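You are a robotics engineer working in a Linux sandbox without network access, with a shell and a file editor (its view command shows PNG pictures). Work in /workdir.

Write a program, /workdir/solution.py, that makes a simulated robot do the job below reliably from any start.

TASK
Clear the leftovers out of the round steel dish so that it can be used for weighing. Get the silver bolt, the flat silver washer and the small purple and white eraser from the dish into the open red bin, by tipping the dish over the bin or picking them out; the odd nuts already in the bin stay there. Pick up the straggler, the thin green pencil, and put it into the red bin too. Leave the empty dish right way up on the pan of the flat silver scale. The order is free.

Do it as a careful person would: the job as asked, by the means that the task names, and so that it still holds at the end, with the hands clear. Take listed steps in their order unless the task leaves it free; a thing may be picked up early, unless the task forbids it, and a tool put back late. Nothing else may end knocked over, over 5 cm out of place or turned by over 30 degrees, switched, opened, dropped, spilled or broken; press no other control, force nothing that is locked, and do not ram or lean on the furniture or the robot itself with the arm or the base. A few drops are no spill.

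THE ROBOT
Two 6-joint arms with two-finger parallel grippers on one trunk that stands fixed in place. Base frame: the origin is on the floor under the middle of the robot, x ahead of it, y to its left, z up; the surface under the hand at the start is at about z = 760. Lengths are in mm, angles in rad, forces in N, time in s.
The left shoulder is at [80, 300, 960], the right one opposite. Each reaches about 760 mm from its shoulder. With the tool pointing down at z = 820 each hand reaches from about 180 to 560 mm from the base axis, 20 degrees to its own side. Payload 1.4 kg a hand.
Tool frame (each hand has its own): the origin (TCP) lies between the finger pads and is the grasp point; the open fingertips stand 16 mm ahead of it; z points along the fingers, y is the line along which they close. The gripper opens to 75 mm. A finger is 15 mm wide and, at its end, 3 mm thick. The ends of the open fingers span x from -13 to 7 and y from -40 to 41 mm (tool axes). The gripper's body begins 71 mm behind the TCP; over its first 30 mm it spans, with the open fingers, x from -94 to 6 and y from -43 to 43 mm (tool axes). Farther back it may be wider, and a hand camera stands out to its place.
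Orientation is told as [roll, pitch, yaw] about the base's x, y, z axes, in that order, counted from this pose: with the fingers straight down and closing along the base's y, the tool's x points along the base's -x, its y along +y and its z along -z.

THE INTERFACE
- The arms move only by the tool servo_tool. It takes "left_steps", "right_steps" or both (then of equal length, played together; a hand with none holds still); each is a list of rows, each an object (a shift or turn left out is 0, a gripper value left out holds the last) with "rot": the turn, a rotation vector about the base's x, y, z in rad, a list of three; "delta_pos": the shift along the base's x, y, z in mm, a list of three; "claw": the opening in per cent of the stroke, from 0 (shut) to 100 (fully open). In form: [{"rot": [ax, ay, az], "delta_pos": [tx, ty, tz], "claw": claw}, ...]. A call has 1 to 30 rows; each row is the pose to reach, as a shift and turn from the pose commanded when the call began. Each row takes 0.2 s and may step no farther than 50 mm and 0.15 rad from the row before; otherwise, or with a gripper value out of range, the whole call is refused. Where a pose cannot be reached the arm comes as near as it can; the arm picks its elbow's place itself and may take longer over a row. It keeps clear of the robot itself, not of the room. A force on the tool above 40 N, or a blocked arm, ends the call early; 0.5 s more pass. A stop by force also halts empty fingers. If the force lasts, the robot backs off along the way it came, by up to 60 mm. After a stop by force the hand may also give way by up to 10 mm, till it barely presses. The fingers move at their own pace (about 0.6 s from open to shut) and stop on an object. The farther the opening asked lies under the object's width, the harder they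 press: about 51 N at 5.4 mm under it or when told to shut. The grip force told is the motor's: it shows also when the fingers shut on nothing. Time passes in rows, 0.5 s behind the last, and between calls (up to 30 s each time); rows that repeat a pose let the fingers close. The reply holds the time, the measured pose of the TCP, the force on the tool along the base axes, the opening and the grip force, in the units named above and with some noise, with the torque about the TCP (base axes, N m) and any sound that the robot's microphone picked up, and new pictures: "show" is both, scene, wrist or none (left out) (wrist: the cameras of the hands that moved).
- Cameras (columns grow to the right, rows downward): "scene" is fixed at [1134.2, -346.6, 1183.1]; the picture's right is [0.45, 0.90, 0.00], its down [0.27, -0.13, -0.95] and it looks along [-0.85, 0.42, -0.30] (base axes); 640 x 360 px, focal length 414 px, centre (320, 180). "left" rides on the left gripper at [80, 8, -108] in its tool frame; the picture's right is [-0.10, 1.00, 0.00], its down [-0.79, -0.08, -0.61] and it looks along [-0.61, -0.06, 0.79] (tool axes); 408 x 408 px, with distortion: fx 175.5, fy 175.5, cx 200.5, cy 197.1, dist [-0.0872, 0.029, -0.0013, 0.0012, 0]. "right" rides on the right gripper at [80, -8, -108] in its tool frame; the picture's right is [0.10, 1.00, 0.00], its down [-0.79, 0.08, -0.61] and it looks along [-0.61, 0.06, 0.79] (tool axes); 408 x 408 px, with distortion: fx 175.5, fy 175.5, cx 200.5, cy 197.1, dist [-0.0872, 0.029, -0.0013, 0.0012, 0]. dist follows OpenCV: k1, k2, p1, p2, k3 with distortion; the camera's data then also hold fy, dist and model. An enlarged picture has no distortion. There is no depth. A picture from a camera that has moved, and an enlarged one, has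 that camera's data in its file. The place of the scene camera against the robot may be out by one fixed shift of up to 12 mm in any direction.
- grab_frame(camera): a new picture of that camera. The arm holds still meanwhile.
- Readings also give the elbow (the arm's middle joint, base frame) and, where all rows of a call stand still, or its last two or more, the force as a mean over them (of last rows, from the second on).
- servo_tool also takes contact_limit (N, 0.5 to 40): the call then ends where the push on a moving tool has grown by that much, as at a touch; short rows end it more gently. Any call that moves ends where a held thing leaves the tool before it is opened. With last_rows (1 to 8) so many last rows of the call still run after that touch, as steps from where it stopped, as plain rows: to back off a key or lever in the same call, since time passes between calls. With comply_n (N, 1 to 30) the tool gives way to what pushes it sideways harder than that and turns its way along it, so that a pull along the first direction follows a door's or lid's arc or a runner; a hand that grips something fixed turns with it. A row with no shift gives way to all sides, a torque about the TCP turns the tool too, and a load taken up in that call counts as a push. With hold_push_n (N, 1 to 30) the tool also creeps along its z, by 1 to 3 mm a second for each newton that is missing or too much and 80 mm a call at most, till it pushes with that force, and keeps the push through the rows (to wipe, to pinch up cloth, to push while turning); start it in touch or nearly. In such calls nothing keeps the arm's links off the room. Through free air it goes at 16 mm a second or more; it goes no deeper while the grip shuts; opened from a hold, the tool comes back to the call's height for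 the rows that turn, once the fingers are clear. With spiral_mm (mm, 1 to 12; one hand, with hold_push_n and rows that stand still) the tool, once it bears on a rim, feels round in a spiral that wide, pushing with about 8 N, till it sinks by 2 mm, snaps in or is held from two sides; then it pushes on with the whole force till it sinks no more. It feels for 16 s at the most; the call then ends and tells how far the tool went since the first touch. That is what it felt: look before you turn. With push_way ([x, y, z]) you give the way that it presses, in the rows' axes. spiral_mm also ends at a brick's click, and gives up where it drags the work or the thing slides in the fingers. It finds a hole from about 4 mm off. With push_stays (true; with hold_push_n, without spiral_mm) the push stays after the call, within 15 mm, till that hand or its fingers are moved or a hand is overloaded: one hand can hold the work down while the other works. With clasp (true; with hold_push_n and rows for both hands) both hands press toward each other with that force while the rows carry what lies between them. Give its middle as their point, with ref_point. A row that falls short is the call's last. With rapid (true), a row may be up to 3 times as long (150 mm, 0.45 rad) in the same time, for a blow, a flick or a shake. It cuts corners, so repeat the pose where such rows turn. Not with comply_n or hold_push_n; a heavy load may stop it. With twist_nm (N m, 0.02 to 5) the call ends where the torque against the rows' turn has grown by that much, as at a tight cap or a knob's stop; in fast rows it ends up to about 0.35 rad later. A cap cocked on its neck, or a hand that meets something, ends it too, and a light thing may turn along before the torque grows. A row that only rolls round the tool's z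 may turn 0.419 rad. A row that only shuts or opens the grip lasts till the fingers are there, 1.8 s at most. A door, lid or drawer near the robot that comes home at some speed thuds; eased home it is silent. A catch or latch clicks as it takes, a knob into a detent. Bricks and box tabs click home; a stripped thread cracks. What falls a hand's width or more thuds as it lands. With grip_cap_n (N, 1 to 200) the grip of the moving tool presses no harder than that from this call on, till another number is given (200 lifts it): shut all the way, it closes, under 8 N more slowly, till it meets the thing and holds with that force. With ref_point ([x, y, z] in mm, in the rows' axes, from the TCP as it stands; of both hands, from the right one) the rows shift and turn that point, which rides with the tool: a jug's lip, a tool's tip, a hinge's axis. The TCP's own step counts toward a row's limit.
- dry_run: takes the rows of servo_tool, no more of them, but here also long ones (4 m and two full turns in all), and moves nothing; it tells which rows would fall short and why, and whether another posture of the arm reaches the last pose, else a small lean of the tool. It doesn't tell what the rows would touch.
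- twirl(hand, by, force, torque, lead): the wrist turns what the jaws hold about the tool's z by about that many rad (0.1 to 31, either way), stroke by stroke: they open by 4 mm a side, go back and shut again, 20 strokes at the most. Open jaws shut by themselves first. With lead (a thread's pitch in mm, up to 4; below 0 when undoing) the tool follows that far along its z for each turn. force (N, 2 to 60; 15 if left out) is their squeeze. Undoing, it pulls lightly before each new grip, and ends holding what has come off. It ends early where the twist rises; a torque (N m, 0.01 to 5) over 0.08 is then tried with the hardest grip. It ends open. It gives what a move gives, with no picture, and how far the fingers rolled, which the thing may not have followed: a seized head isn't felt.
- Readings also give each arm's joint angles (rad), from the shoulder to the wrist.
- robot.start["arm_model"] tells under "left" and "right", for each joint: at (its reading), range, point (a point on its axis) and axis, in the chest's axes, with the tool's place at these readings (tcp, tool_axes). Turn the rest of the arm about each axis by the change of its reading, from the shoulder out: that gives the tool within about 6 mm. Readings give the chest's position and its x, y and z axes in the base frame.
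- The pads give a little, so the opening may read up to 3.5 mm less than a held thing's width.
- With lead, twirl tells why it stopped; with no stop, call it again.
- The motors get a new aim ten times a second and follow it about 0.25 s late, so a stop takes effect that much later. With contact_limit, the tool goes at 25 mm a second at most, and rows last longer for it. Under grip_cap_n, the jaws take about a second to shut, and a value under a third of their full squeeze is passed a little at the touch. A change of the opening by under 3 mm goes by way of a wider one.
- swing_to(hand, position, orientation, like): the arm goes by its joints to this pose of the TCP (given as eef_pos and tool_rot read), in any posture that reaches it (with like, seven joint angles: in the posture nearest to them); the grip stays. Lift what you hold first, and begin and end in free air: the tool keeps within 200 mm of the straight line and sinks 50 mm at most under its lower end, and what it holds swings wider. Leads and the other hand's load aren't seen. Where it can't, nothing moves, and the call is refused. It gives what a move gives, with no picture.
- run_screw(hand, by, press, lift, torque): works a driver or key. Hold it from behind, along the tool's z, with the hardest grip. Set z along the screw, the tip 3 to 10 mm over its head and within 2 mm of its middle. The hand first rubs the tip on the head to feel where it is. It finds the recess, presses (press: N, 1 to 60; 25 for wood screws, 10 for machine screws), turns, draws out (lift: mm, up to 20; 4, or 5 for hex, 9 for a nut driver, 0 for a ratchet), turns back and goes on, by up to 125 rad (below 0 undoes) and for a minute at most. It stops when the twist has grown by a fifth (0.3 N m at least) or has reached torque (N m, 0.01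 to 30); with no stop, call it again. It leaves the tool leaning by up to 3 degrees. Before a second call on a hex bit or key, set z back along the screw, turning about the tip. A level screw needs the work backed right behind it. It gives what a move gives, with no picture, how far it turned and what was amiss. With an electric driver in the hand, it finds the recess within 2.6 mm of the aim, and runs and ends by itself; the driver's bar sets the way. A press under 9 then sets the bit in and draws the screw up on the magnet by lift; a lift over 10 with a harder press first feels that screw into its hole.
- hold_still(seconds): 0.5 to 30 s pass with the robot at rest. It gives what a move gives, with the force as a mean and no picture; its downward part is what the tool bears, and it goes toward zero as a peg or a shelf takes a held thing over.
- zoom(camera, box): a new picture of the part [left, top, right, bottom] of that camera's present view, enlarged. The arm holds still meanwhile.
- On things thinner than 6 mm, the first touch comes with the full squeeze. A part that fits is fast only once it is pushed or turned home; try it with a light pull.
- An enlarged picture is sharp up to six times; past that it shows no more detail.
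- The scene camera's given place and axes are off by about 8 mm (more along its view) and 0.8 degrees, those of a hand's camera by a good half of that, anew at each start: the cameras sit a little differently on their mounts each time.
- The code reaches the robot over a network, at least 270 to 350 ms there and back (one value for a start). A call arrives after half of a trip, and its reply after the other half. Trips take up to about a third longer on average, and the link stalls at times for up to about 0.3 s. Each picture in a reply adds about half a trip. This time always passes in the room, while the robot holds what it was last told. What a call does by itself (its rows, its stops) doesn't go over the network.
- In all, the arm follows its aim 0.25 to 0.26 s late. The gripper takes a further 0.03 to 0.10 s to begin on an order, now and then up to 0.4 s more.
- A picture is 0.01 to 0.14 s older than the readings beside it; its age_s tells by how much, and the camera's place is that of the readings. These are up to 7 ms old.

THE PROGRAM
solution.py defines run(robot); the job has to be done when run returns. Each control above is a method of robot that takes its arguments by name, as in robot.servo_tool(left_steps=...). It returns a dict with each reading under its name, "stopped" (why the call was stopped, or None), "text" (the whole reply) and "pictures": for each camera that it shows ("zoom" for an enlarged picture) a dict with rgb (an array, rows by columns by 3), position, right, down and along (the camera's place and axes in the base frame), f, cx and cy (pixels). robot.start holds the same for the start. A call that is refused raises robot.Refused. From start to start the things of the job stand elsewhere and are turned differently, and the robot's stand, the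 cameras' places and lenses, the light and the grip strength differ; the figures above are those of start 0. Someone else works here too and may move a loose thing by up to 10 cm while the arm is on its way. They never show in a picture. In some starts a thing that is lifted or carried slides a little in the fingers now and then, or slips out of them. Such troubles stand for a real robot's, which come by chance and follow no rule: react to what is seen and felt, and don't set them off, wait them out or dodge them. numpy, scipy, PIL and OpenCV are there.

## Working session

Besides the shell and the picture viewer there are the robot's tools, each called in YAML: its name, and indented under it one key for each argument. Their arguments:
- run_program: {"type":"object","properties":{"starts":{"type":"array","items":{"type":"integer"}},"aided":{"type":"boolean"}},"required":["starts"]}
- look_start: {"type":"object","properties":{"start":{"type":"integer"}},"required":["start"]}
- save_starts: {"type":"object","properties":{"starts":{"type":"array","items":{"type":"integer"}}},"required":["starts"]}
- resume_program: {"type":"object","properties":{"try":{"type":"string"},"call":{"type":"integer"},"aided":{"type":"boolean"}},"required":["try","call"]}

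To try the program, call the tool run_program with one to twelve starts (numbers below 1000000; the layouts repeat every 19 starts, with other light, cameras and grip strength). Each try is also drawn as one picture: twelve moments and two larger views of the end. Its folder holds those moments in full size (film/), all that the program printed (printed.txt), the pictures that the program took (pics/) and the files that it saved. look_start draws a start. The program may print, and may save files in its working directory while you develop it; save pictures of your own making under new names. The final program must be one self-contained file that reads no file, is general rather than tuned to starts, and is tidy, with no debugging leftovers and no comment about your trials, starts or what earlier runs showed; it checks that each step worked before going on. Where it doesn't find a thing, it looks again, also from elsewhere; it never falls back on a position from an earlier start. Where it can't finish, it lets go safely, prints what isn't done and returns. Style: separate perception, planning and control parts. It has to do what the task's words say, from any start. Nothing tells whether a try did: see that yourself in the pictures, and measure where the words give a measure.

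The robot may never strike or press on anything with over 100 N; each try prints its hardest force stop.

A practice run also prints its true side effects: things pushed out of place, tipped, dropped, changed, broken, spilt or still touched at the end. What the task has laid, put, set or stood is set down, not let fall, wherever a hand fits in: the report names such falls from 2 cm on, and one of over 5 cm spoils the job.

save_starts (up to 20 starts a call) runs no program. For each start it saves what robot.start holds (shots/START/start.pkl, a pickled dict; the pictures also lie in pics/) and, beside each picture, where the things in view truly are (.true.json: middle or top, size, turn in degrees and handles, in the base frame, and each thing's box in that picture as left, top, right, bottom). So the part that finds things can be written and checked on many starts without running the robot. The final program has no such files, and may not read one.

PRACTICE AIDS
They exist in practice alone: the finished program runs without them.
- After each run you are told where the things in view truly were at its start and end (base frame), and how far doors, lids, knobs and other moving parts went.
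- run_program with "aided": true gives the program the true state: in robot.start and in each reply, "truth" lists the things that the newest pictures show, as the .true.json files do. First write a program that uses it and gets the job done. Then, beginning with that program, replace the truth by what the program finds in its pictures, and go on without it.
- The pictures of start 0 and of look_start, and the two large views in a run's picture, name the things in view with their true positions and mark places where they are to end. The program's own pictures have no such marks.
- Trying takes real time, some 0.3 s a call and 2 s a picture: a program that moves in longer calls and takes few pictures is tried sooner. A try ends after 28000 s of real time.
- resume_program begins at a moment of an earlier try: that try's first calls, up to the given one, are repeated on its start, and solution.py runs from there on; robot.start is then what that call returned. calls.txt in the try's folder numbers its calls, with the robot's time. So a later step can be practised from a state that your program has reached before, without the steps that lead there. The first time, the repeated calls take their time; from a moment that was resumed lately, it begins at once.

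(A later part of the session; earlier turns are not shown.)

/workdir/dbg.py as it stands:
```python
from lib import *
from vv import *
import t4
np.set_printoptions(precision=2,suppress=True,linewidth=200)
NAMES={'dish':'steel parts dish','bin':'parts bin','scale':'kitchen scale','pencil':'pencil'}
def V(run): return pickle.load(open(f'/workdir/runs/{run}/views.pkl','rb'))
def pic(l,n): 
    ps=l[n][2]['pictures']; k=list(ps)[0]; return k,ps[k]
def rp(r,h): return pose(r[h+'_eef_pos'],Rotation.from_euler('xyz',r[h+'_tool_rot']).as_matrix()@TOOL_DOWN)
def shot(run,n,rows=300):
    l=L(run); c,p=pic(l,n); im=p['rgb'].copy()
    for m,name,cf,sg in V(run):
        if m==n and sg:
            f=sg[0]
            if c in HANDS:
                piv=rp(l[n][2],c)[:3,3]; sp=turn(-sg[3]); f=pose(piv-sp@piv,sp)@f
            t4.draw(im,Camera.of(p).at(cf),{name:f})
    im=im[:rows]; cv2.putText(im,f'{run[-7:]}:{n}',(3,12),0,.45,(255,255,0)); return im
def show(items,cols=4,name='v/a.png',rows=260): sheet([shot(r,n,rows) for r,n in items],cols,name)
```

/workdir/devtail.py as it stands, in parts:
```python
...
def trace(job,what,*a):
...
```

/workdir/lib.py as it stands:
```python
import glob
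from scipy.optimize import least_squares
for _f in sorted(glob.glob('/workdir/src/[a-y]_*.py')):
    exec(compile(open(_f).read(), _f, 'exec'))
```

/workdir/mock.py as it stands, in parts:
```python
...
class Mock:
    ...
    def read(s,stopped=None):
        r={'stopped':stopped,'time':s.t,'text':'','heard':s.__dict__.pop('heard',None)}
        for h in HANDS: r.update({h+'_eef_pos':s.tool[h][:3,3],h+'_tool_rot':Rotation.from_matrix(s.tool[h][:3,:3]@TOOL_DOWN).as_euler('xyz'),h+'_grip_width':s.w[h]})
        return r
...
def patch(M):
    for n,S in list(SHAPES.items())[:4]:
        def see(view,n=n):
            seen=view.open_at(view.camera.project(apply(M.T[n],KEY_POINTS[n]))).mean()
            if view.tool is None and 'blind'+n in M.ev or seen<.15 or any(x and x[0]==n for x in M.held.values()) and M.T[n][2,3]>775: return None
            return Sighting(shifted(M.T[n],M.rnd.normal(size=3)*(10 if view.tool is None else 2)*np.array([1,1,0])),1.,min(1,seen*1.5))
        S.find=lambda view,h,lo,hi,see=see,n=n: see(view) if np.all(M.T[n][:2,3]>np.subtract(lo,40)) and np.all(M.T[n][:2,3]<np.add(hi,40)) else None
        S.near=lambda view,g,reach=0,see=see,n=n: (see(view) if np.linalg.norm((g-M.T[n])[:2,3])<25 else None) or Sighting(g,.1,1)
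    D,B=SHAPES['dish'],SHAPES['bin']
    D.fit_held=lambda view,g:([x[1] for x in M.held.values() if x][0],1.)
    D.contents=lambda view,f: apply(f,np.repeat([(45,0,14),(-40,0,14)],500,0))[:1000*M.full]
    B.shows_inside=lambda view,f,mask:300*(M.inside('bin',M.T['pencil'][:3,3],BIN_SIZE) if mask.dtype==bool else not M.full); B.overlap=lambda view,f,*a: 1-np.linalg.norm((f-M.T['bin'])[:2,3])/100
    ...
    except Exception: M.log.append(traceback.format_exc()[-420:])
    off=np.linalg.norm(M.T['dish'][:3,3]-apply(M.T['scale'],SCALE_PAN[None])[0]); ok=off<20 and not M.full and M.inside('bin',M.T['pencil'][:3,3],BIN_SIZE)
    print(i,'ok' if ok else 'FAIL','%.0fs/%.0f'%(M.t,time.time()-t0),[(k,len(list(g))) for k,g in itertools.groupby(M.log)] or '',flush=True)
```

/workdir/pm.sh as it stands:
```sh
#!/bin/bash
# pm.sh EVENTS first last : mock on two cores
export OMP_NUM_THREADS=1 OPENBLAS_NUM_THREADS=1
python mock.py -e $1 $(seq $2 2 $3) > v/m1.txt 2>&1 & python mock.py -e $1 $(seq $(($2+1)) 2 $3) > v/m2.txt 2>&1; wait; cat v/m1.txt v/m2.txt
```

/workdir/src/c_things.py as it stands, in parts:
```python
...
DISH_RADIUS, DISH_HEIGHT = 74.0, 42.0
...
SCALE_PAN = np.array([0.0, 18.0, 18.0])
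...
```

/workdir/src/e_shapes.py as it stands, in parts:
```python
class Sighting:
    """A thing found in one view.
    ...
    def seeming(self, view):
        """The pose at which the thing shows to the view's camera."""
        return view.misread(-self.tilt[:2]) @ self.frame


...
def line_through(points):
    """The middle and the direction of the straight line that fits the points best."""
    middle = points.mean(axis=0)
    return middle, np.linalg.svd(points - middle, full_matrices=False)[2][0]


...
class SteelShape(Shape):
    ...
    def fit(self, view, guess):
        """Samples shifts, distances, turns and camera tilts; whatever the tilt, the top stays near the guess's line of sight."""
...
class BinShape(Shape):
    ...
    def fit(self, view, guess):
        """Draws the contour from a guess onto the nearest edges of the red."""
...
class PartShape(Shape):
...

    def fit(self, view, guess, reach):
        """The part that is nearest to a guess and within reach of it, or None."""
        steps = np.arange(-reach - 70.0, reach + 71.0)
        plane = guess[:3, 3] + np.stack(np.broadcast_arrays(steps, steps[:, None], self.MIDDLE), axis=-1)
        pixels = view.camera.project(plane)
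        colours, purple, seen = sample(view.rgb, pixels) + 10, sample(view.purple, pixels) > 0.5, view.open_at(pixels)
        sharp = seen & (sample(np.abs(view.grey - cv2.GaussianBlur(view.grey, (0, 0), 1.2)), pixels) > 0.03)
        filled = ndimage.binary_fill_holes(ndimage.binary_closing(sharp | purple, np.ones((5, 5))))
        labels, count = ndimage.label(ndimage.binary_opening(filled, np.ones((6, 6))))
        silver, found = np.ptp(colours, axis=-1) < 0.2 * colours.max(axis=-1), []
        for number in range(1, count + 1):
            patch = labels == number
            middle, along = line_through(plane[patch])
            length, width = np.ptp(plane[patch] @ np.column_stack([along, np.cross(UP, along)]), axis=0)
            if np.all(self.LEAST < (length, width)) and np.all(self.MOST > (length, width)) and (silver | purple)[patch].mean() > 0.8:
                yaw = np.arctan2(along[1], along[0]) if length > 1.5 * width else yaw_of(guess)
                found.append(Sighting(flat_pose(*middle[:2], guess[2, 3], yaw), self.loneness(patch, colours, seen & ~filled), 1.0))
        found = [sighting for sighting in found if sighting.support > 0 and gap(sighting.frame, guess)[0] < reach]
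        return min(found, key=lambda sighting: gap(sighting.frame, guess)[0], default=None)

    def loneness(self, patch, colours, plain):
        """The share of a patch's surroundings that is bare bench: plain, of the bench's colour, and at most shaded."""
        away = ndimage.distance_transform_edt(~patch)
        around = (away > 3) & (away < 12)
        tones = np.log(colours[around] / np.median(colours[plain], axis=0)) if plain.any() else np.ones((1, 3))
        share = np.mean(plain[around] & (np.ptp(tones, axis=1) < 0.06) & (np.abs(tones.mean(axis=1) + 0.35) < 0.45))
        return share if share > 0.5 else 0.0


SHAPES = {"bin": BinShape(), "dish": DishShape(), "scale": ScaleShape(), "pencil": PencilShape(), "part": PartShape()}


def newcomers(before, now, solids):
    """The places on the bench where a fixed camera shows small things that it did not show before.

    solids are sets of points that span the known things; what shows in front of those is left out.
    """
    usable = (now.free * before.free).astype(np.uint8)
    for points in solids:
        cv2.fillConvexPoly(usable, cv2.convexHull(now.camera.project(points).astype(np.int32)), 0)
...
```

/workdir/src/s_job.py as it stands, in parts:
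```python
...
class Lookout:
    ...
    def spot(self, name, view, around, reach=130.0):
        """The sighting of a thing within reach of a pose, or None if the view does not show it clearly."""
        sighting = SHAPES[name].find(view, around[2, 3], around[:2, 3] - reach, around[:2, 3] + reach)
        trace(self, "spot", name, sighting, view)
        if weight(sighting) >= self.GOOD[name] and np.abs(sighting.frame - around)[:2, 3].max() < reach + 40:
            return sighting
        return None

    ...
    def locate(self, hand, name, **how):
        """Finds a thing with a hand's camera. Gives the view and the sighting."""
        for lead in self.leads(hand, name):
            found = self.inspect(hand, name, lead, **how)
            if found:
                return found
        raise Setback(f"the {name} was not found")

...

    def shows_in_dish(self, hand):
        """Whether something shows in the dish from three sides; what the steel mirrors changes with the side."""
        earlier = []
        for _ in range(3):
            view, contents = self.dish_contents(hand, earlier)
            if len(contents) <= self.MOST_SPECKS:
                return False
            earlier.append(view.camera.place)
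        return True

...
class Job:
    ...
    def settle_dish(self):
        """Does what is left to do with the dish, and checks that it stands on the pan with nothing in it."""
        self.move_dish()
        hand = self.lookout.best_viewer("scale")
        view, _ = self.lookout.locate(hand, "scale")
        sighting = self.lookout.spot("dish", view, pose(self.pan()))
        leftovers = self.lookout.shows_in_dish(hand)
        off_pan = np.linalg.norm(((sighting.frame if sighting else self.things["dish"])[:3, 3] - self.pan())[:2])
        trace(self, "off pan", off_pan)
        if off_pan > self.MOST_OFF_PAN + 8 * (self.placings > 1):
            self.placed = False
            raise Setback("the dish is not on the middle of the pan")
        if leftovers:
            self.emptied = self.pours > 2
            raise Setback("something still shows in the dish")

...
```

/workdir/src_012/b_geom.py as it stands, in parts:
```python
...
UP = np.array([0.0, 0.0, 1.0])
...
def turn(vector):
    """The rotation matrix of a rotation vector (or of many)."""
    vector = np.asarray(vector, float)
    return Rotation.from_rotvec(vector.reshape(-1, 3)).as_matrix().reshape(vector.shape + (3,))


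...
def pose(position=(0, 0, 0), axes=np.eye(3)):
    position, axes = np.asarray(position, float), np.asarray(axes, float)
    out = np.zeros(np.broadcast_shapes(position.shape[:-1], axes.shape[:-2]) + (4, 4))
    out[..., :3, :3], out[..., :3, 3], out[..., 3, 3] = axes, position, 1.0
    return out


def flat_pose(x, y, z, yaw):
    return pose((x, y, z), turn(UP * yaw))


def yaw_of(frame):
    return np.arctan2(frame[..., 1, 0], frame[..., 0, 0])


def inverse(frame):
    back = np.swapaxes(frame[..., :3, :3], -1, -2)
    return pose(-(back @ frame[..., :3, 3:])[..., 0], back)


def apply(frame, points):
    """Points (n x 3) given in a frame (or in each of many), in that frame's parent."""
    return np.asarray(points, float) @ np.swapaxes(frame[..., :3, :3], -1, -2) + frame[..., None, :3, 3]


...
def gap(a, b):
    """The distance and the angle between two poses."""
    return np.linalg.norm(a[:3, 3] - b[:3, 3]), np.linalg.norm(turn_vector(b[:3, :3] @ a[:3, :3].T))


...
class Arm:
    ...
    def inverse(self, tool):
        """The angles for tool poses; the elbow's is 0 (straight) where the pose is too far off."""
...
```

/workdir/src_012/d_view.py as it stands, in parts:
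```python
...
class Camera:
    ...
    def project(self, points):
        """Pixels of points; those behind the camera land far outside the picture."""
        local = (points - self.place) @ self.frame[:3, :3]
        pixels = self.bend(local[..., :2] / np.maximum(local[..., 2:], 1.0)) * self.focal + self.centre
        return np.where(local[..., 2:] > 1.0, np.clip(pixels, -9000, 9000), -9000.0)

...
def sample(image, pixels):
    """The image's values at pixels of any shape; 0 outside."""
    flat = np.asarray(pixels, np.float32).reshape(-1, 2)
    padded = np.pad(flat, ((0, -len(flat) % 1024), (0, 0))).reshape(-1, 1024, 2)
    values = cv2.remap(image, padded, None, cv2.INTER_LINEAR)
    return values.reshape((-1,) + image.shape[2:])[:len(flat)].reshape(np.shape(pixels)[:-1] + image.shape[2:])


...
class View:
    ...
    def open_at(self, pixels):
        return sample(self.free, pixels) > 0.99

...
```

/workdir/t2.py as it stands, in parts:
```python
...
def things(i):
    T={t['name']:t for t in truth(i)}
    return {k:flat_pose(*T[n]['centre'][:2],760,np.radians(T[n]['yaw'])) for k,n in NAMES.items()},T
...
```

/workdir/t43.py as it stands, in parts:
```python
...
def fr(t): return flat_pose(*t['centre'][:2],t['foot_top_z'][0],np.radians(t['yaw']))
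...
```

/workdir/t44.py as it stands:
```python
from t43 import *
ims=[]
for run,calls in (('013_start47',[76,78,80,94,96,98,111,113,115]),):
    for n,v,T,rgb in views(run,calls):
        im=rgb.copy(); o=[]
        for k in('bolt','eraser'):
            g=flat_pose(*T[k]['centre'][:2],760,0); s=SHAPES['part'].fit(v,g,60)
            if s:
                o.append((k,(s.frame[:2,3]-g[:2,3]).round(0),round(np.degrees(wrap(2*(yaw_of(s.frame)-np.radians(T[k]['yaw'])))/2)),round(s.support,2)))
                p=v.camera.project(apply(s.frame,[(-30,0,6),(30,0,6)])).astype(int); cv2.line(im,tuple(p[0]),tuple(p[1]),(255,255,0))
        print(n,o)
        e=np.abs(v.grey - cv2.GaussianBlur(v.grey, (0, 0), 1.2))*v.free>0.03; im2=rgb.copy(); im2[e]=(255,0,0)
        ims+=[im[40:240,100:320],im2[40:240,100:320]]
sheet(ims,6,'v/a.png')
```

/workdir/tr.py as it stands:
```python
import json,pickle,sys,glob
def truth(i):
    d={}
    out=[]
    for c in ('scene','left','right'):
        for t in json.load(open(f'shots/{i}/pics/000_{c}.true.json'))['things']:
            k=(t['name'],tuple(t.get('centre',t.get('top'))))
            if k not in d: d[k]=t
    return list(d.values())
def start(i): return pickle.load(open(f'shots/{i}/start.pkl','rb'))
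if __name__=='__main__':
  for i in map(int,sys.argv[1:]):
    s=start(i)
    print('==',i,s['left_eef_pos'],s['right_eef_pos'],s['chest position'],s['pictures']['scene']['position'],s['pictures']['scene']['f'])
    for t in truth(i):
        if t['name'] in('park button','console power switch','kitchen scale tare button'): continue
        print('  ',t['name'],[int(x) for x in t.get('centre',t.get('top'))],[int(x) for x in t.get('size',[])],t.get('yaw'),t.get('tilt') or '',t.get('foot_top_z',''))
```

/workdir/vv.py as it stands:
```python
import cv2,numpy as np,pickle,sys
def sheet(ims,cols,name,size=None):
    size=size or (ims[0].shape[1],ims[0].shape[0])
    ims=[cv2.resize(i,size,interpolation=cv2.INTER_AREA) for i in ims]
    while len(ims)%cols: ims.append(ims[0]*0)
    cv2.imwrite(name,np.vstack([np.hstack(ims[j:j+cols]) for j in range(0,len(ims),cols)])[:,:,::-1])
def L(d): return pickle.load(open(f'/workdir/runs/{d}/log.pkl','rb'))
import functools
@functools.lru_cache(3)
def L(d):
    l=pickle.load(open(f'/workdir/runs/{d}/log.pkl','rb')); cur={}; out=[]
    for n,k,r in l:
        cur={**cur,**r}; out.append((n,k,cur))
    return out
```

run_program:
  starts: [57,58,66]
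  aided: true

```text
start 57: the program ran to its end; ended at 405 s after 176 calls; force stops 0; side effects: none; picture: runs/014_start57/film.png
truly, at the start (base frame, mm): bolt middle [555.0, 126.0, 783.0], turned -90.0 degrees; parts bin middle [475.0, 352.0, 822.0], turned -147.0 degrees; eraser middle [487.0, 126.0, 780.0], turned -90.0 degrees; washer middle [523.0, 126.0, 775.0], turned -90.0 degrees; pencil middle [509.0, -26.0, 764.0], turned 16.0 degrees; steel parts dish middle [520.0, 126.0, 781.0], turned -90.0 degrees; kitchen scale pan top [518.0, -174.0, 778.0], turned -90.0 degrees; kitchen scale tare button middle [414.0, -229.0, 779.0], slid to -0.0 (shut 0.0, open 2.0); kitchen scale middle [500.0, -174.0, 769.0], turned -90.0 degrees; marker pen middle [665.0, 266.0, 769.0], turned -82.0 degrees; run button middle [708.0, -552.0, 814.0], slid to -0.0 (shut 0.0, open 4.0); console power switch middle [779.0, -455.0, 821.0], turned to 0.0 degrees (shut 0.0, open 90.0); marker pen middle [715.0, 256.0, 769.0], turned -94.0 degrees; square peg middle [815.0, -199.0, 797.0], turned -85.0 degrees; park button middle [708.0, -604.0, 814.0], slid to -0.0 (shut 0.0, open 4.0); joint selector middle [775.0, -528.0, 821.0], turned to -67.5 degrees (shut -68.0, open 68.0)
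truly, at the end (base frame, mm): bolt middle [485.0, 364.0, 770.0], turned -59.0 degrees; parts bin middle [475.0, 352.0, 822.0], turned -147.0 degrees; eraser middle [489.0, 354.0, 784.0], turned -53.0 degrees; pencil middle [471.0, 364.0, 775.0], turned -52.0 degrees; steel parts dish middle [519.0, -166.0, 799.0], turned 172.0 degrees; kitchen scale pan top [518.0, -174.0, 778.0], turned -90.0 degrees; nut middle [419.0, 381.0, 768.0], turned -9.0 degrees; nut middle [445.0, 402.0, 768.0], turned -4.0 degrees; nut middle [438.0, 346.0, 768.0], turned -10.0 degrees; nut middle [474.0, 415.0, 768.0], turned -11.0 degrees; nut middle [466.0, 369.0, 768.0], turned -25.0 degrees; nut middle [497.0, 387.0, 768.0], turned -42.0 degrees; kitchen scale tare button middle [414.0, -229.0, 779.0], slid to -0.0 (shut 0.0, open 2.0); nut middle [515.0, 351.0, 768.0], turned -44.0 degrees
truly, parts that move: kitchen scale tare button slides from 0 (shut) to 2 (open) mm: -0 at the start, -0 to -0 on the way, -0 at the end; run button slides from 0 (shut) to 4 (open) mm: -0 at the start, -0 to -0 on the way, -0 at the end; console power switch turns from 0 (shut) to 90 (open) degrees: 0 at the start, 0 to 0 on the way, 0 at the end; park button slides from 0 (shut) to 4 (open) mm: -0 at the start, -0 to -0 on the way, -0 at the end; joint selector turns from -68 (shut) to 68 (open) degrees: -67.5 at the start, -67.5 to -67.5 on the way, -67.5 at the end; rig speed dial turns from -50 (shut) to 50 (open) degrees: -50 at the start, -50 to -50 on the way, -50 at the end; servo button slides from 0 (shut) to 4 (open) mm: -0 at the start, -0 to -0 on the way, -0 at the end; upright button slides from 0 (shut) to 4 (open) mm: -0 at the start, -0 to -0 on the way, -0 at the end
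setback: the fingers missed the part

start 58: the program ran to its end; ended at 389 s after 153 calls; force stops 0; side effects: none; picture: runs/014_start58/film.png
truly, at the start (base frame, mm): bolt middle [555.0, 180.0, 783.0], turned -90.0 degrees; parts bin middle [483.0, 402.0, 822.0], turned 1.0 degrees; eraser middle [487.0, 180.0, 780.0], turned -90.0 degrees; washer middle [523.0, 180.0, 775.0], turned -90.0 degrees; pencil middle [426.0, 14.0, 764.0], turned 159.0 degrees; steel parts dish middle [520.0, 180.0, 781.0], turned -90.0 degrees; kitchen scale pan top [518.0, -120.0, 778.0], turned -90.0 degrees; kitchen scale tare button middle [414.0, -175.0, 779.0], slid to -0.0 (shut 0.0, open 2.0); nut middle [449.0, 424.0, 768.0], turned 104.0 degrees; kitchen scale middle [500.0, -120.0, 769.0], turned -90.0 degrees; marker pen middle [665.0, 320.0, 769.0], turned -82.0 degrees; run button middle [708.0, -552.0, 814.0], slid to -0.0 (shut 0.0, open 4.0); marker pen middle [715.0, 310.0, 769.0], turned -94.0 degrees; park button middle [708.0, -604.0, 814.0], slid to -0.0 (shut 0.0, open 4.0); joint selector middle [775.0, -528.0, 821.0], turned to -67.5 degrees (shut -68.0, open 68.0)
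truly, at the end (base frame, mm): bolt middle [495.0, 199.0, 769.0], turned -12.0 degrees; parts bin middle [483.0, 402.0, 822.0], turned 1.0 degrees; eraser middle [522.0, 181.0, 770.0], turned 14.0 degrees; washer middle [527.0, 155.0, 761.0], turned -77.0 degrees; pencil middle [484.0, 397.0, 775.0], turned -91.0 degrees; steel parts dish middle [524.0, -133.0, 799.0], turned 164.0 degrees; kitchen scale pan top [518.0, -120.0, 778.0], turned -90.0 degrees; nut middle [449.0, 424.0, 768.0], turned 104.0 degrees; nut middle [449.0, 381.0, 768.0], turned 108.0 degrees; nut middle [451.0, 348.0, 768.0], turned 137.0 degrees; nut middle [483.0, 383.0, 768.0], turned 121.0 degrees; nut middle [482.0, 343.0, 768.0], turned 143.0 degrees; nut middle [518.0, 387.0, 768.0], turned 138.0 degrees; nut middle [515.0, 348.0, 768.0], turned 139.0 degrees; kitchen scale tare button middle [414.0, -175.0, 779.0], slid to -0.0 (shut 0.0, open 2.0)
truly, parts that move: kitchen scale tare button slides from 0 (shut) to 2 (open) mm: -0 at the start, -0 to -0 on the way, -0 at the end; run button slides from 0 (shut) to 4 (open) mm: -0 at the start, -0 to -0 on the way, -0 at the end; park button slides from 0 (shut) to 4 (open) mm: -0 at the start, -0 to -0 on the way, -0 at the end; joint selector turns from -68 (shut) to 68 (open) degrees: -67.5 at the start, -67.5 to -67.5 on the way, -67.5 at the end; rig speed dial turns from -50 (shut) to 50 (open) degrees: -50 at the start, -50 to -50 on the way, -50 at the end; servo button slides from 0 (shut) to 4 (open) mm: -0 at the start, -0 to -0 on the way, -0 at the end; upright button slides from 0 (shut) to 4 (open) mm: -0 at the start, -0 to -0 on the way, -0 at the end; console power switch turns from 0 (shut) to 90 (open) degrees: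 0 at the start, 0 to 0 on the way, 0 at the end
setback: the part is not under the hand
setback: the part is not under the hand
setback: the part is not under the hand
setback: the part is not under the hand
setback: the part is not under the hand
setback: the part is not under the hand
setback: the part is not under the hand
setback: the part is not under the hand
not done: a part lies on the bench

start 66: the program ran to its end; ended at 347 s after 142 calls; force stops 0; side effects: none; picture: runs/014_start66/film.png
truly, at the start (base frame, mm): bolt middle [555.0, 182.0, 783.0], turned -90.0 degrees; parts bin middle [450.0, 391.0, 822.0], turned 89.0 degrees; eraser middle [487.0, 182.0, 780.0], turned -90.0 degrees; washer middle [523.0, 182.0, 775.0], turned -90.0 degrees; pencil middle [488.0, 35.0, 764.0], turned 156.0 degrees; steel parts dish middle [520.0, 182.0, 781.0], turned -90.0 degrees; kitchen scale pan top [518.0, -118.0, 778.0], turned -90.0 degrees; nut middle [427.0, 358.0, 768.0], turned -168.0 degrees; nut middle [470.0, 356.0, 768.0], turned -164.0 degrees; nut middle [469.0, 389.0, 768.0], turned -151.0 degrees; kitchen scale tare button middle [414.0, -173.0, 779.0], slid to -0.0 (shut 0.0, open 2.0); nut middle [503.0, 357.0, 768.0], turned -134.0 degrees; nut middle [466.0, 425.0, 768.0], turned -133.0 degrees; nut middle [505.0, 421.0, 768.0], turned -133.0 degrees; kitchen scale middle [500.0, -118.0, 769.0], turned -90.0 degrees; marker pen middle [665.0, 322.0, 769.0], turned -82.0 degrees
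truly, at the end (base frame, mm): bolt middle [433.0, 376.0, 770.0], turned -179.0 degrees; parts bin middle [450.0, 391.0, 822.0], turned 89.0 degrees; eraser middle [474.0, 411.0, 777.0], turned 175.0 degrees; washer middle [562.0, 155.0, 761.0], turned -37.0 degrees; pencil middle [462.0, 407.0, 768.0], turned -177.0 degrees; steel parts dish middle [524.0, -119.0, 799.0], turned 128.0 degrees; kitchen scale pan top [518.0, -118.0, 778.0], turned -90.0 degrees; nut middle [427.0, 358.0, 768.0], turned -168.0 degrees; nut middle [466.0, 425.0, 768.0], turned -133.0 degrees; nut middle [470.0, 390.0, 768.0], turned -152.0 degrees; nut middle [470.0, 356.0, 768.0], turned -164.0 degrees; nut middle [505.0, 423.0, 768.0], turned -132.0 degrees; nut middle [510.0, 389.0, 768.0], turned -128.0 degrees; nut middle [503.0, 357.0, 768.0], turned -134.0 degrees; kitchen scale tare button middle [414.0, -173.0, 779.0], slid to -0.0 (shut 0.0, open 2.0)
truly, parts that move: kitchen scale tare button slides from 0 (shut) to 2 (open) mm: -0 at the start, -0 to -0 on the way, -0 at the end; rig speed dial turns from -50 (shut) to 50 (open) degrees: -50 at the start, -50 to -50 on the way, -50 at the end; console power switch turns from 0 (shut) to 90 (open) degrees: 0 at the start, 0 to 0 on the way, 0 at the end; run button slides from 0 (shut) to 4 (open) mm: -0 at the start, -0 to -0 on the way, -0 at the end; joint selector turns from -68 (shut) to 68 (open) degrees: -67.5 at the start, -67.5 to -67.5 on the way, -67.5 at the end; servo button slides from 0 (shut) to 4 (open) mm: -0 at the start, -0 to -0 on the way, -0 at the end; upright button slides from 0 (shut) to 4 (open) mm: -0 at the start, -0 to -0 on the way, -0 at the end
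setback: the dish is not on the middle of the pan
```

```bash
cd /workdir && for s in 57 58 66; do echo == $s; awk '/off pan/{f=1} f' runs/014_start$s/out.txt | grep -v "tilt [lr]\|hold\|spot [sdb]" | cut -c1-130 | head -42; done
```

```text
== 57
 73 176.9 off pan 5.58
 75 183.0 leads [[527.79 152.05 760.  ]]
 78 191.4 spot part [536. 115. 765.] yaw 139 w0.94 s1.00 tilt [-0. -0.]
 80 195.9 spot part [535. 117. 765.] yaw 133 w0.91 s1.00 tilt [-0. -0.]
 80 195.9 spot part [535. 117. 765.] yaw 133 w0.91 s1.00 tilt [-0. -0.]
 82 198.4 spot part [532. 118. 765.] yaw 134 w0.90 s1.00 tilt [-0. -0.]
 82 198.4 spot part [532. 118. 765.] yaw 134 w0.90 s1.00 tilt [-0. -0.]
 86 205.8 down part [ 0.98 -0.64 -4.79] 
 87 208.0 shut part 8.3
 88 210.5 into bin -0.0
 90 214.9 confirm bin 17.47 0.01
 93 221.7 met 0.38
   !!! MOVED pencil[474, 366, 775] y-56.0 t9 pencil[471, 363, 775] y-52.0 t9
 99 234.5 leads [[536.66 173.29 760.  ]
 [494.75 119.72 760.  ]]
102 243.0 spot part [498. 115. 765.] yaw 0 w1.00 s1.00 tilt [-0. -0.]
105 250.2 spot part [486. 114. 765.] yaw 0 w1.00 s1.00 tilt [-0. -0.]
105 250.2 spot part [486. 114. 765.] yaw 0 w1.00 s1.00 tilt [-0. -0.]
108 253.8 spot part [481. 111. 765.] yaw 0 w1.00 s1.00 tilt [-0. -0.]
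108 253.8 spot part [481. 111. 765.] yaw 0 w1.00 s1.00 tilt [-0. -0.]
114 263.9 down part [-1.16 -0.64 -4.59] 
115 266.0 shut part 0.0
117 269.8 SETBACK the fingers missed the part
121 279.3 leads [[536.46 173.49 760.  ]
 [495.8  116.68 760.  ]]
124 287.7 spot part [501. 110. 765.] yaw 0 w1.00 s1.00 tilt [-0. -0.]
126 294.1 spot part [489. 110. 765.] yaw 0 w1.00 s1.00 tilt [-0. -0.]
126 294.1 spot part [489. 110. 765.] yaw 0 w1.00 s1.00 tilt [-0. -0.]
128 296.5 spot part [485. 108. 765.] yaw 0 w1.00 s1.00 tilt [-0. -0.]
128 296.5 spot part [485. 108. 765.] yaw 0 w1.00 s1.00 tilt [-0. -0.]
132 304.0 down part [ 0.62 -0.55 -4.91] 
133 306.1 shut part 21.7
134 308.5 into bin -0.06
136 312.6 confirm bin 15.76 0.0
139 319.5 met -2.34
145 332.3 leads [[536.46 173.49 760.  ]]
148 340.6 spot part [544. 162. 765.] yaw 168 w1.00 s1.00 tilt [-0. -0.]
150 346.1 spot part [528. 169. 765.] yaw 173 w0.78 s1.00 tilt [-0. -0.]
150 346.1 spot part [528. 169. 765.] yaw 173 w0.85 s1.00 tilt [-0. -0.]
152 348.5 spot part [523. 169. 765.] yaw 172 w0.72 s1.00 tilt [-0. -0.]
152 348.5 spot part [523. 169. 765.] yaw 172 w0.76 s1.00 tilt [-0. -0.]
156 355.8 down part [ 1.02 -0.63 -5.29] 
== 58
 73 183.5 off pan 17.37
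 75 189.6 leads [[505.53 197.09 760.  ]
 [334.72  60.72 760.  ]]
 78 197.9 spot part [514. 181. 757.] yaw 139 w0.82 s1.00 tilt [-0. -0.]
 80 202.7 spot part 
 80 202.7 spot part 
 80 202.7 SETBACK the part is not under the hand
 84 212.6 leads [[505.36 197.1  760.  ]
 [335.07  60.51 760.  ]]
 87 221.1 spot part [513. 182. 757.] yaw 143 w0.86 s1.00 tilt [-0. -0.]
 89 225.8 spot part 
 89 225.8 spot part 
 89 225.8 SETBACK the part is not under the hand
 93 235.8 leads [[505.53 197.09 760.  ]
 [335.07  60.51 760.  ]]
 96 244.4 spot part [513. 180. 757.] yaw 140 w0.82 s1.00 tilt [-0. -0.]
 98 249.0 spot part 
 98 249.0 spot part 
 98 249.0 SETBACK the part is not under the hand
102 258.7 leads [[505.59 197.13 760.  ]
 [335.07  60.51 760.  ]]
105 267.1 spot part [513. 180. 757.] yaw 140 w0.83 s1.00 tilt [-0. -0.]
107 271.8 spot part 
107 271.8 spot part 
107 271.8 SETBACK the part is not under the hand
111 281.8 leads [[505.53 197.09 760.  ]
 [335.07  60.51 760.  ]]
114 290.3 spot part [512. 181. 757.] yaw 140 w0.83 s1.00 tilt [-0. -0.]
116 295.0 spot part 
116 295.0 spot part 
116 295.0 SETBACK the part is not under the hand
120 304.9 leads [[505.53 197.09 760.  ]
 [335.07  60.51 760.  ]]
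123 313.4 spot part [513. 180. 757.] yaw 140 w0.83 s1.00 tilt [-0. -0.]
125 318.0 spot part 
125 318.0 spot part 
125 318.0 SETBACK the part is not under the hand
129 327.7 leads [[505.53 197.09 760.  ]
 [335.07  60.51 760.  ]]
132 336.2 spot part [512. 181. 757.] yaw 142 w0.83 s1.00 tilt [-0. -0.]
135 343.3 spot part 
135 343.3 spot part 
== 66
 73 181.7 off pan 26.09
 73 181.7 SETBACK the dish is not on the middle of the pan
 79 200.5 contents 4
 79 200.5 plan left dish -1.53
 88 218.8 down dish [ 0.72 -1.49  0.48] s dish[526, -112, 799] y147.0 t0
 90 222.2 shut dish 3.1
 92 224.7 held 1.01 r67 h19 [3. 4. 1.] lean 24 s dish[531, -110, 859] y154.0 t2
 92 224.7 place -0.73
 94 228.4 held 1.08 r67 h19 [ 0. -1.  0.] lean 23 s dish[520, -119, 845] y120.0 t3
 95 228.4 confirm scale 3.83 0.01
 95 228.4 place -0.72
 97 234.6 met 1.7
106 258.4 contents 0
106 258.4 off pan 6.31
108 264.3 leads [[515.19 205.96 760.  ]]
111 272.8 spot part [520. 182. 763.] yaw -84 w0.78 s1.00 tilt [-0. -0.]
114 283.3 spot part [519. 190. 763.] yaw -81 w1.00 s1.00 tilt [-0. -0.]
114 283.3 spot part [519. 190. 763.] yaw -81 w1.00 s1.00 tilt [-0. -0.]
116 285.7 spot part [519. 191. 763.] yaw -82 w0.86 s1.00 tilt [-0. -0.]
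116 285.7 spot part [519. 191. 763.] yaw -82 w0.86 s1.00 tilt [-0. -0.]
121 293.9 down part [ 2.92 -0.35 -2.31] 
122 300.6 shut part 29.4
123 303.0 into bin -0.65
125 308.1 confirm bin 5.82 0.0
128 315.1 met 5.16
134 326.4 leads [[568.65 155.35 760.  ]]
137 334.9 spot part 
139 337.1 spot part [562. 152. 763.] yaw 0 w0.55 s1.00 tilt [-0. -0.]
141 340.9 in bin eraser 189
real 476 cpu 61 ['bolt[433, 376, 770] y-179.0 t119', 'ts bin[450, 391, 822] y89.0 t0', 'eraser[474, 411, 777] y175.0 t5', 'washer[
```

```bash
cd /workdir && awk '/met/{c++} c>=2' runs/014_start66/out.txt | head -12 | cut -c1-150; python -c "
from dbg import *
r='014_start66'; l=L(r)
ns=[n for n,(c,k,x) in enumerate(l) if c=='grab_frame' and 66<n<75]
ims=[shot(r,n,330) for n in ns]+[pic(l,n)[1]['rgb'][:330] for n in (137,139)]+[pic(L('014_start58'),n)[1]['rgb'][:330] for n in (78,80)]
sheet(ims,4,'v/a.png')"
```

```text
 64 156.7 met -6.08
 71 175.3 spot scale [ 478. -112.  761.] yaw -88 w1.05 s1.00 tilt [1.1 5.8] | err [-22.   6.   1.] 2
 71 175.3 tilt right [2.12 4.87 0.  ] 0.78
 71 175.3 spot dish [ 521. -116.  769.] yaw 0 w0.96 s1.00 tilt [-1.9 -0.2] | err [-5. -4. -9.] 0
 73 181.7 spot dish [ 515. -111.  771.] yaw 0 w0.97 s1.00 tilt [-0.9 -2.3] | err [-11.   1.  -7.] 0
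 73 181.7 contents 0
 73 181.7 off pan 26.09
 73 181.7 SETBACK the dish is not on the middle of the pan
 77 195.5 spot scale [ 501. -130.  764.] yaw -90 w1.05 s1.00 tilt [-1.1 -2.5] | err [  1. -12.   4.] -0
 77 195.5 tilt left [-1.36  2.07  0.  ] 2.85
 79 200.5 spot dish [ 528. -124.  781.] yaw 0 w0.82 s1.00 tilt [-0.3  0.9] | err [  2. -12.   3.] 0
 79 200.5 contents 4
```

View /workdir/v/a.png

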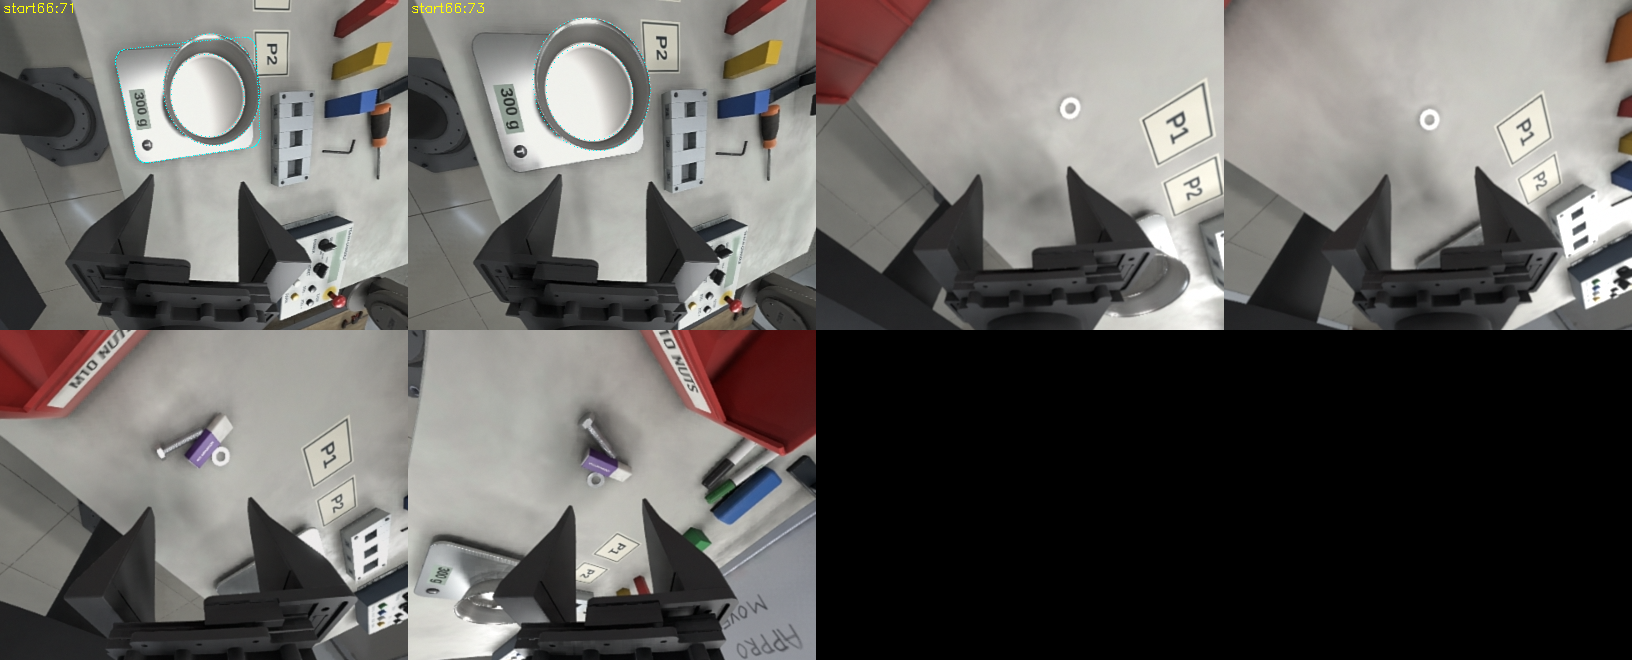

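```bash
cd /workdir && python - <<'E'
s=open('src/e_shapes.py').read()
a=s.index("    def fit(self, view, guess, reach):"); b=s.index("SHAPES = {")
new='''    def fit(self, view, guess, reach):
        """The part that is nearest to a guess and within reach of it, or None. In a heap, only the purple stands out."""
        steps = np.arange(-reach - 70.0, reach + 71.0)
        plane = guess[:3, 3] + np.stack(np.broadcast_arrays(steps, steps[:, None], self.MIDDLE), axis=-1)
        pixels = view.camera.project(plane)
        colours, purple, seen = sample(view.rgb, pixels) + 10, sample(view.purple, pixels) > 0.5, view.open_at(pixels)
        sharp = seen & (sample(np.abs(view.grey - cv2.GaussianBlur(view.grey, (0, 0), 1.2)), pixels) > 0.03)
        silver, filled = np.ptp(colours, axis=-1) < 0.2 * colours.max(axis=-1), self.solid(sharp | purple)
        lone = [Sighting(frame, self.loneness(patch, colours, seen & ~filled), 1.0)
                for patch, frame in self.patches(filled, plane, guess, reach) if (silver | purple)[patch].mean() > 0.8]
        found = ([sighting for sighting in lone if sighting.support > 0.7]
                 or [Sighting(frame, 1.0, 1.0) for _, frame in self.patches(self.solid(purple), plane, guess, reach)])
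        return min(found, key=lambda sighting: gap(sighting.frame, guess)[0], default=None)

    def solid(self, mask):
        """The mask with its gaps and holes filled, and without its thin lines."""
        return ndimage.binary_opening(ndimage.binary_fill_holes(ndimage.binary_closing(mask, np.ones((5, 5)))), np.ones((6, 6)))

    def patches(self, mask, plane, guess, reach):
        """The mask's patches that are of a part's size and within reach of the guess, each with its pose."""
        labels, count = ndimage.label(mask)
        for patch in (labels == number for number in range(1, count + 1)):
            middle, along = line_through(plane[patch])
            size = np.ptp(plane[patch] @ np.column_stack([along, np.cross(UP, along)]), axis=0)
            if np.all((self.LEAST < size) & (size < self.MOST)) and np.linalg.norm((middle - guess[:3, 3])[:2]) < reach:
                yaw = np.arctan2(along[1], along[0]) if size[0] > 1.4 * size[1] else yaw_of(guess)
                yield patch, flat_pose(*middle[:2], guess[2, 3], yaw)

    def loneness(self, patch, colours, plain):
        """The share of a patch's surroundings that is bare bench: plain, of the bench's colour, and at most shaded."""
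        away = ndimage.distance_transform_edt(~patch)
        around, bench = (away > 3) & (away < 12), plain & (away > 25) & (away < 45)
        if not bench.any():
            return 0.0
        tones = np.log(colours[around] / np.median(colours[bench], axis=0))
        return np.mean(plain[around] & (np.ptp(tones, axis=1) < 0.06) & (np.abs(tones.mean(axis=1) + 0.35) < 0.45))


'''
open('src/e_shapes.py','w').write(s[:a]+new+s[b:])
s=open('src/s_job.py').read()
old=s[s.index('        view, _ = self.lookout.locate(hand, "scale")\n'):s.index('        trace(self, "off pan"')]
new='''        off_pan, leftovers = self.lookout.dish_off_pan(hand), self.lookout.shows_in_dish(hand)
'''
s=s.replace(old,new)
s=s.replace('''    def shows_in_dish(self, hand):''','''    def dish_off_pan(self, hand):
        """How far the dish stands from the middle of the pan, both seen in one view; infinite if it does not show there."""
        view, scale = self.locate(hand, "scale")
        dish = self.spot("dish", view, scale.frame @ pose(SCALE_PAN))
        if dish is None:
            return np.inf
        self.things["dish"] = dish.frame
        rim = apply(dish.seeming(view), [UP * DISH_HEIGHT])[0]
        eye, rim = apply(inverse(scale.seeming(view)), [view.camera.place, rim]) - SCALE_PAN - UP * DISH_HEIGHT
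        return np.linalg.norm(eye + (rim - eye) * eye[2] / (eye[2] - rim[2]))

    def shows_in_dish(self, hand):''')
open('src/s_job.py','w').write(s)
s=open('t44.py').read()
s=s.replace("(('013_start47',[76,78,80,94,96,98,111,113,115]),)","(('013_start47',[76,78,80,98,115]),('014_start66',[111,137,139]),('014_start58',[78,80]),('014_start57',[78,82,108,148,152]))").replace("for k in('bolt','eraser'):","for k in('bolt','eraser','washer'):").replace("round(s.support,2)","round(float(s.support),2)").replace("o.append((k,(s.frame[:2,3]-g[:2,3]).round(0),","o.append((k,(s.frame[:2,3]-g[:2,3]).round(0).tolist(),")
open('t44.py','w').write(s)
E
python t44.py; python t45.py $(ls runs | grep '^01[12]_')
cat > t46.py <<'E'
"""off-pan measure on logged views"""
from t43 import *
for run in sys.argv[1:]:
    vs=V(run); o=[]
    for (n,name,cf,sg),(n2,name2,cf2,sg2) in zip(vs,vs[1:]):
        if name=='scale' and name2=='dish' and n==n2 and n>20:
            if not sg2: o.append((n,'none')); continue
            l=L(run); c,p=pic(l,n); T={}
            for _,_,r in l[:n+1]: T.update({t['name']:t for t in r.get('truth',[])})
            piv=rp(l[n][2],c)[:3,3]
            def seem(sg): sp=turn(-sg[3]); return pose(piv-sp@piv,sp)@sg[0]
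            rim=apply(seem(sg2),[UP*DISH_HEIGHT])[0]; eye,rim=apply(inverse(seem(sg)),[cf[:3,3],rim])-SCALE_PAN-UP*DISH_HEIGHT
            new=(eye+(rim-eye)*eye[2]/(eye[2]-rim[2]))[:2]; old=(apply(inverse(sg[0]),sg2[0][None,:3,3])[0]-SCALE_PAN)[:2]
            tr_=(apply(inverse(fr(T[NAMES['scale']])),[T[NAMES['dish']]['centre']])[0]-SCALE_PAN)[:2]
            o.append('w%.2f true %.0f old err %.0f new err %.0f'%(sg2[1]*min(1,sg2[2]/.7),np.linalg.norm(tr_),np.linalg.norm(old-tr_),np.linalg.norm(new-tr_)))
    print(run,o)
E
python t46.py $(ls runs | grep '^01[1234]_')
```

```text
76 [('bolt', [1.0, -6.0], -3, 0.93), ('eraser', [7.0, -8.0], 0, 0.98)]
78 [('bolt', [3.0, -2.0], -3, 0.95), ('eraser', [-0.0, -1.0], 1, 0.85)]
80 [('bolt', [4.0, -7.0], -4, 0.87), ('eraser', [-3.0, -1.0], 2, 0.83)]
98 [('bolt', [24.0, 11.0], 24, 0.82), ('eraser', [-9.0, -11.0], -3, 0.82)]
115 [('bolt', [13.0, 1.0], 6, 0.86), ('eraser', [-10.0, -2.0], 9, 0.86)]
111 [('bolt', [1.0, 1.0], 29, 0.84), ('eraser', [12.0, -22.0], 30, 0.84), ('washer', [-8.0, 19.0], -35, 0.84)]
137 [('washer', [5.0, -7.0], 37, 1.0)]
139 [('washer', [5.0, -3.0], 37, 1.0)]
78 [('bolt', [16.0, -12.0], 26, 1.0), ('eraser', [-11.0, 6.0], 0, 1.0), ('washer', [-16.0, 32.0], -89, 1.0)]
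80 [('bolt', [19.0, -12.0], 27, 1.0), ('eraser', [-8.0, 6.0], 1, 1.0), ('washer', [-13.0, 32.0], -88, 1.0)]
78 [('bolt', [-1.0, 4.0], 0, 0.94), ('eraser', [6.0, 3.0], -2, 1.0), ('washer', [4.0, 7.0], -48, 0.93)]
82 [('bolt', [-2.0, 3.0], -4, 0.91), ('eraser', [-9.0, 3.0], 1, 0.89), ('washer', [-2.0, 7.0], -48, 0.98)]
108 [('eraser', [-8.0, 6.0], 24, 1.0), ('washer', [-9.0, 2.0], -48, 1.0)]
148 [('eraser', [5.0, 2.0], -2, 1.0)]
152 [('eraser', [-10.0, 5.0], 0, 1.0)]
169 6
011_start13 ['w0.97 true 13 old err 14 new err 3']
011_start14 ['w1.01 true 4 old err 5 new err 2']
011_start15 ['w0.96 true 11 old err 6 new err 1']
011_start16 ['w0.92 true 8 old err 12 new err 3']
011_start17 ['w1.01 true 0 old err 3 new err 1']
011_start18 ['w0.93 true 10 old err 6 new err 2']
011_start27 ['w1.06 true 7 old err 9 new err 1']
011_start28 ['w1.04 true 5 old err 5 new err 1']
012_start38 ['w0.96 true 7 old err 9 new err 2']
012_start39 ['w0.73 true 18 old err 2 new err 2']
012_start41 ['w0.89 true 12 old err 18 new err 3']
012_start42 ['w0.94 true 4 old err 5 new err 2']
012_start43 ['w0.93 true 5 old err 7 new err 2']
012_start44 ['w0.98 true 11 old err 1 new err 1']
012_start45 ['w0.91 true 7 old err 4 new err 2']
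012_start46 ['w1.02 true 5 old err 6 new err 0', 'w1.00 true 5 old err 7 new err 1', 'w1.00 true 7 old err 7 new err 2']
013_start47 ['w0.95 true 4 old err 2 new err 1']
013_start48 ['w0.93 true 12 old err 8 new err 2', 'w0.89 true 17 old err 7 new err 3', 'w0.95 true 17 old err 3 new err 1']
013_start49 []
013_start51 ['w0.90 true 7 old err 6 new err 1', 'w1.06 true 8 old err 7 new err 1']
014_start57 ['w0.97 true 8 old err 3 new err 1']
014_start58 ['w0.98 true 14 old err 6 new err 2']
014_start66 ['w0.96 true 10 old err 21 new err 6', 'w0.94 true 6 old err 9 new err 3']
```

```bash
cd /workdir && python - <<'E'
s=open('src/s_job.py').read()
a=s.index("    def dish_off_pan("); b=s.index("    def shows_in_dish(")
new='''    def dish_off_pan(self, hand):
        """How far the dish stands from the middle of the pan, both seen in one view; infinite if it does not show there."""
        earlier = []
        for _ in range(3):
            view, scale = self.locate(hand, "scale", earlier=earlier)
            dish = self.spot("dish", view, scale.frame @ pose(SCALE_PAN))
            if dish:
                self.things["dish"] = dish.frame
                rim = apply(dish.seeming(view), [UP * DISH_HEIGHT])[0]
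                eye, rim = apply(inverse(scale.seeming(view)), [view.camera.place, rim]) - SCALE_PAN - UP * DISH_HEIGHT
                return np.linalg.norm(eye + (rim - eye) * eye[2] / (eye[2] - rim[2]))
            earlier.append(view.camera.place)
        return np.inf

'''
open('src/s_job.py','w').write(s[:a]+new+s[b:])
s=open('mock.py').read()
s=s.replace("    D,B=SHAPES['dish'],SHAPES['bin']\n","    D,B=SHAPES['dish'],SHAPES['bin']; SHAPES['part'].find=lambda *a:None\n")
open('mock.py','w').write(s)
E
(time ./pm.sh slipdish,movepencil 0 18) 2>&1 | cut -c1-260
```

```text
0 ok 234s/13 [('the pencil has moved', 1), ('fall dish 36', 1), ('the dish slipped out', 1)]
2 ok 256s/13 [('the pencil has moved', 1), ('fall dish 36', 1), ('the dish slipped out', 1)]
4 ok 232s/19 [('the pencil has moved', 1), ('fall dish 36', 1), ('the dish slipped out', 1)]
6 ok 233s/14 [('the pencil has moved', 1), ('fall dish 36', 1), ('the dish slipped out', 1)]
8 ok 335s/13 [('fall dish 36', 1), ('the dish slipped out', 1)]
10 ok 220s/21 [('the pencil has moved', 1), ('fall dish 36', 1), ('the dish slipped out', 1)]
12 FAIL 345s/11 [('fall dish 36', 1), ('the dish slipped out', 1), ("the pencil is out of the left hand's reach", 8), ('not done: the pencil is not in the bin', 1)]
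14 ok 260s/28 [('the pencil has moved', 1), ('fall dish 36', 1), ('the dish slipped out', 1), ('fall pencil 17', 1)]
16 ok 279s/23 [('fall dish 36', 1), ('the dish slipped out', 1), ('fall pencil 17', 1)]
18 ok 228s/20 [('the pencil has moved', 1), ('fall dish 36', 1), ('the dish slipped out', 1)]
1 ok 222s/16 [('the pencil has moved', 1), ('fall dish 36', 1), ('the dish slipped out', 1)]
3 ok 238s/11 [('the pencil has moved', 1), ('fall dish 36', 1), ('the dish slipped out', 1)]
5 ok 266s/14 [('the pencil has moved', 1), ('fall dish 36', 1), ('the dish slipped out', 1)]
7 ok 209s/20 [('the pencil has moved', 1), ('fall dish 36', 1), ('the dish slipped out', 1)]
9 ok 230s/22 [('the pencil has moved', 1), ('fall dish 36', 1), ('the dish slipped out', 1)]
11 ok 228s/15 [('the pencil has moved', 1), ('fall dish 36', 1), ('the dish slipped out', 1)]
13 ok 231s/27 [('the pencil has moved', 1), ('fall dish 36', 1), ('the dish slipped out', 1)]
15 ok 219s/30 [('the pencil has moved', 1), ('fall pencil 17', 1), ('fall dish 36', 1), ('the dish slipped out', 1)]
17 ok 325s/19 [('fall dish 36', 1), ('the dish slipped out', 1), ('fall pencil 17', 1)]

real	2m57.470s
user	5m38.758s
sys	0m9.183s
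```

```bash
cd /workdir && sed -i "s/    off=np.linalg.norm(M.T\['dish'\]/    if V: print({n:(f[:2,3].round(),np.degrees(yaw_of(f)).round()) for n,f in M.T.items()})\n&/" mock.py && python mock.py -v -e slipdish,movepencil 12 | cut -c1-250 | awk 'NR<12 || NR>26' | head -40; python - <<'E'
from tr import *
print([(t['name'],t['centre'],t['yaw']) for t in truth(12) if t['name'] in('pencil','steel parts dish','kitchen scale','parts bin')])
E
```

```text
  16 tilt left [0. 0. 0.] 0.0
  22 plan left pencil -3.56
  28 tilt left [0. 0. 0.] 0.0
  34 tilt left [0. 0. 0.] 0.0
  37 contents 1000
  37 plan left dish -2.16
  55 shut dish 4.0
  56 SETBACK the dish slipped out
  69 tilt left [0. 0. 0.] 0.0
  73 tilt left [0. 0. 0.] 0.0
  76 contents 1000
  152 off pan 2.93
  159 tilt left [0. 0. 0.] 0.0
  163 plan left pencil -inf
  166 tilt left [0. 0. 0.] 0.0
  169 plan left pencil -inf
  169 SETBACK the pencil is out of the left hand's reach
  181 tilt left [0. 0. 0.] 0.0
  186 plan left pencil -inf
  189 tilt left [0. 0. 0.] 0.0
  192 plan left pencil -inf
  192 SETBACK the pencil is out of the left hand's reach
  201 tilt left [0. 0. 0.] 0.0
  205 plan left pencil -inf
  209 tilt left [0. 0. 0.] 0.0
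  212 plan left pencil -inf
  212 SETBACK the pencil is out of the left hand's reach
  220 tilt left [0. 0. 0.] 0.0
  225 plan left pencil -inf
  228 tilt left [0. 0. 0.] 0.0
  231 plan left pencil -inf
  231 SETBACK the pencil is out of the left hand's reach
  240 tilt left [0. 0. 0.] 0.0
  245 plan left pencil -inf
  248 tilt left [0. 0. 0.] 0.0
  251 plan left pencil -inf
  251 SETBACK the pencil is out of the left hand's reach
  260 tilt left [0. 0. 0.] 0.0
  264 plan left pencil -inf
  268 tilt left [0. 0. 0.] 0.0
[('parts bin', [445.0, 364.0, 822.0], 30.0), ('pencil', [589.0, -2.0, 764.0], 168.0), ('steel parts dish', [520.0, 111.0, 781.0], -90.0), ('kitchen scale', [500.0, -189.0, 769.0], -90.0)]
```

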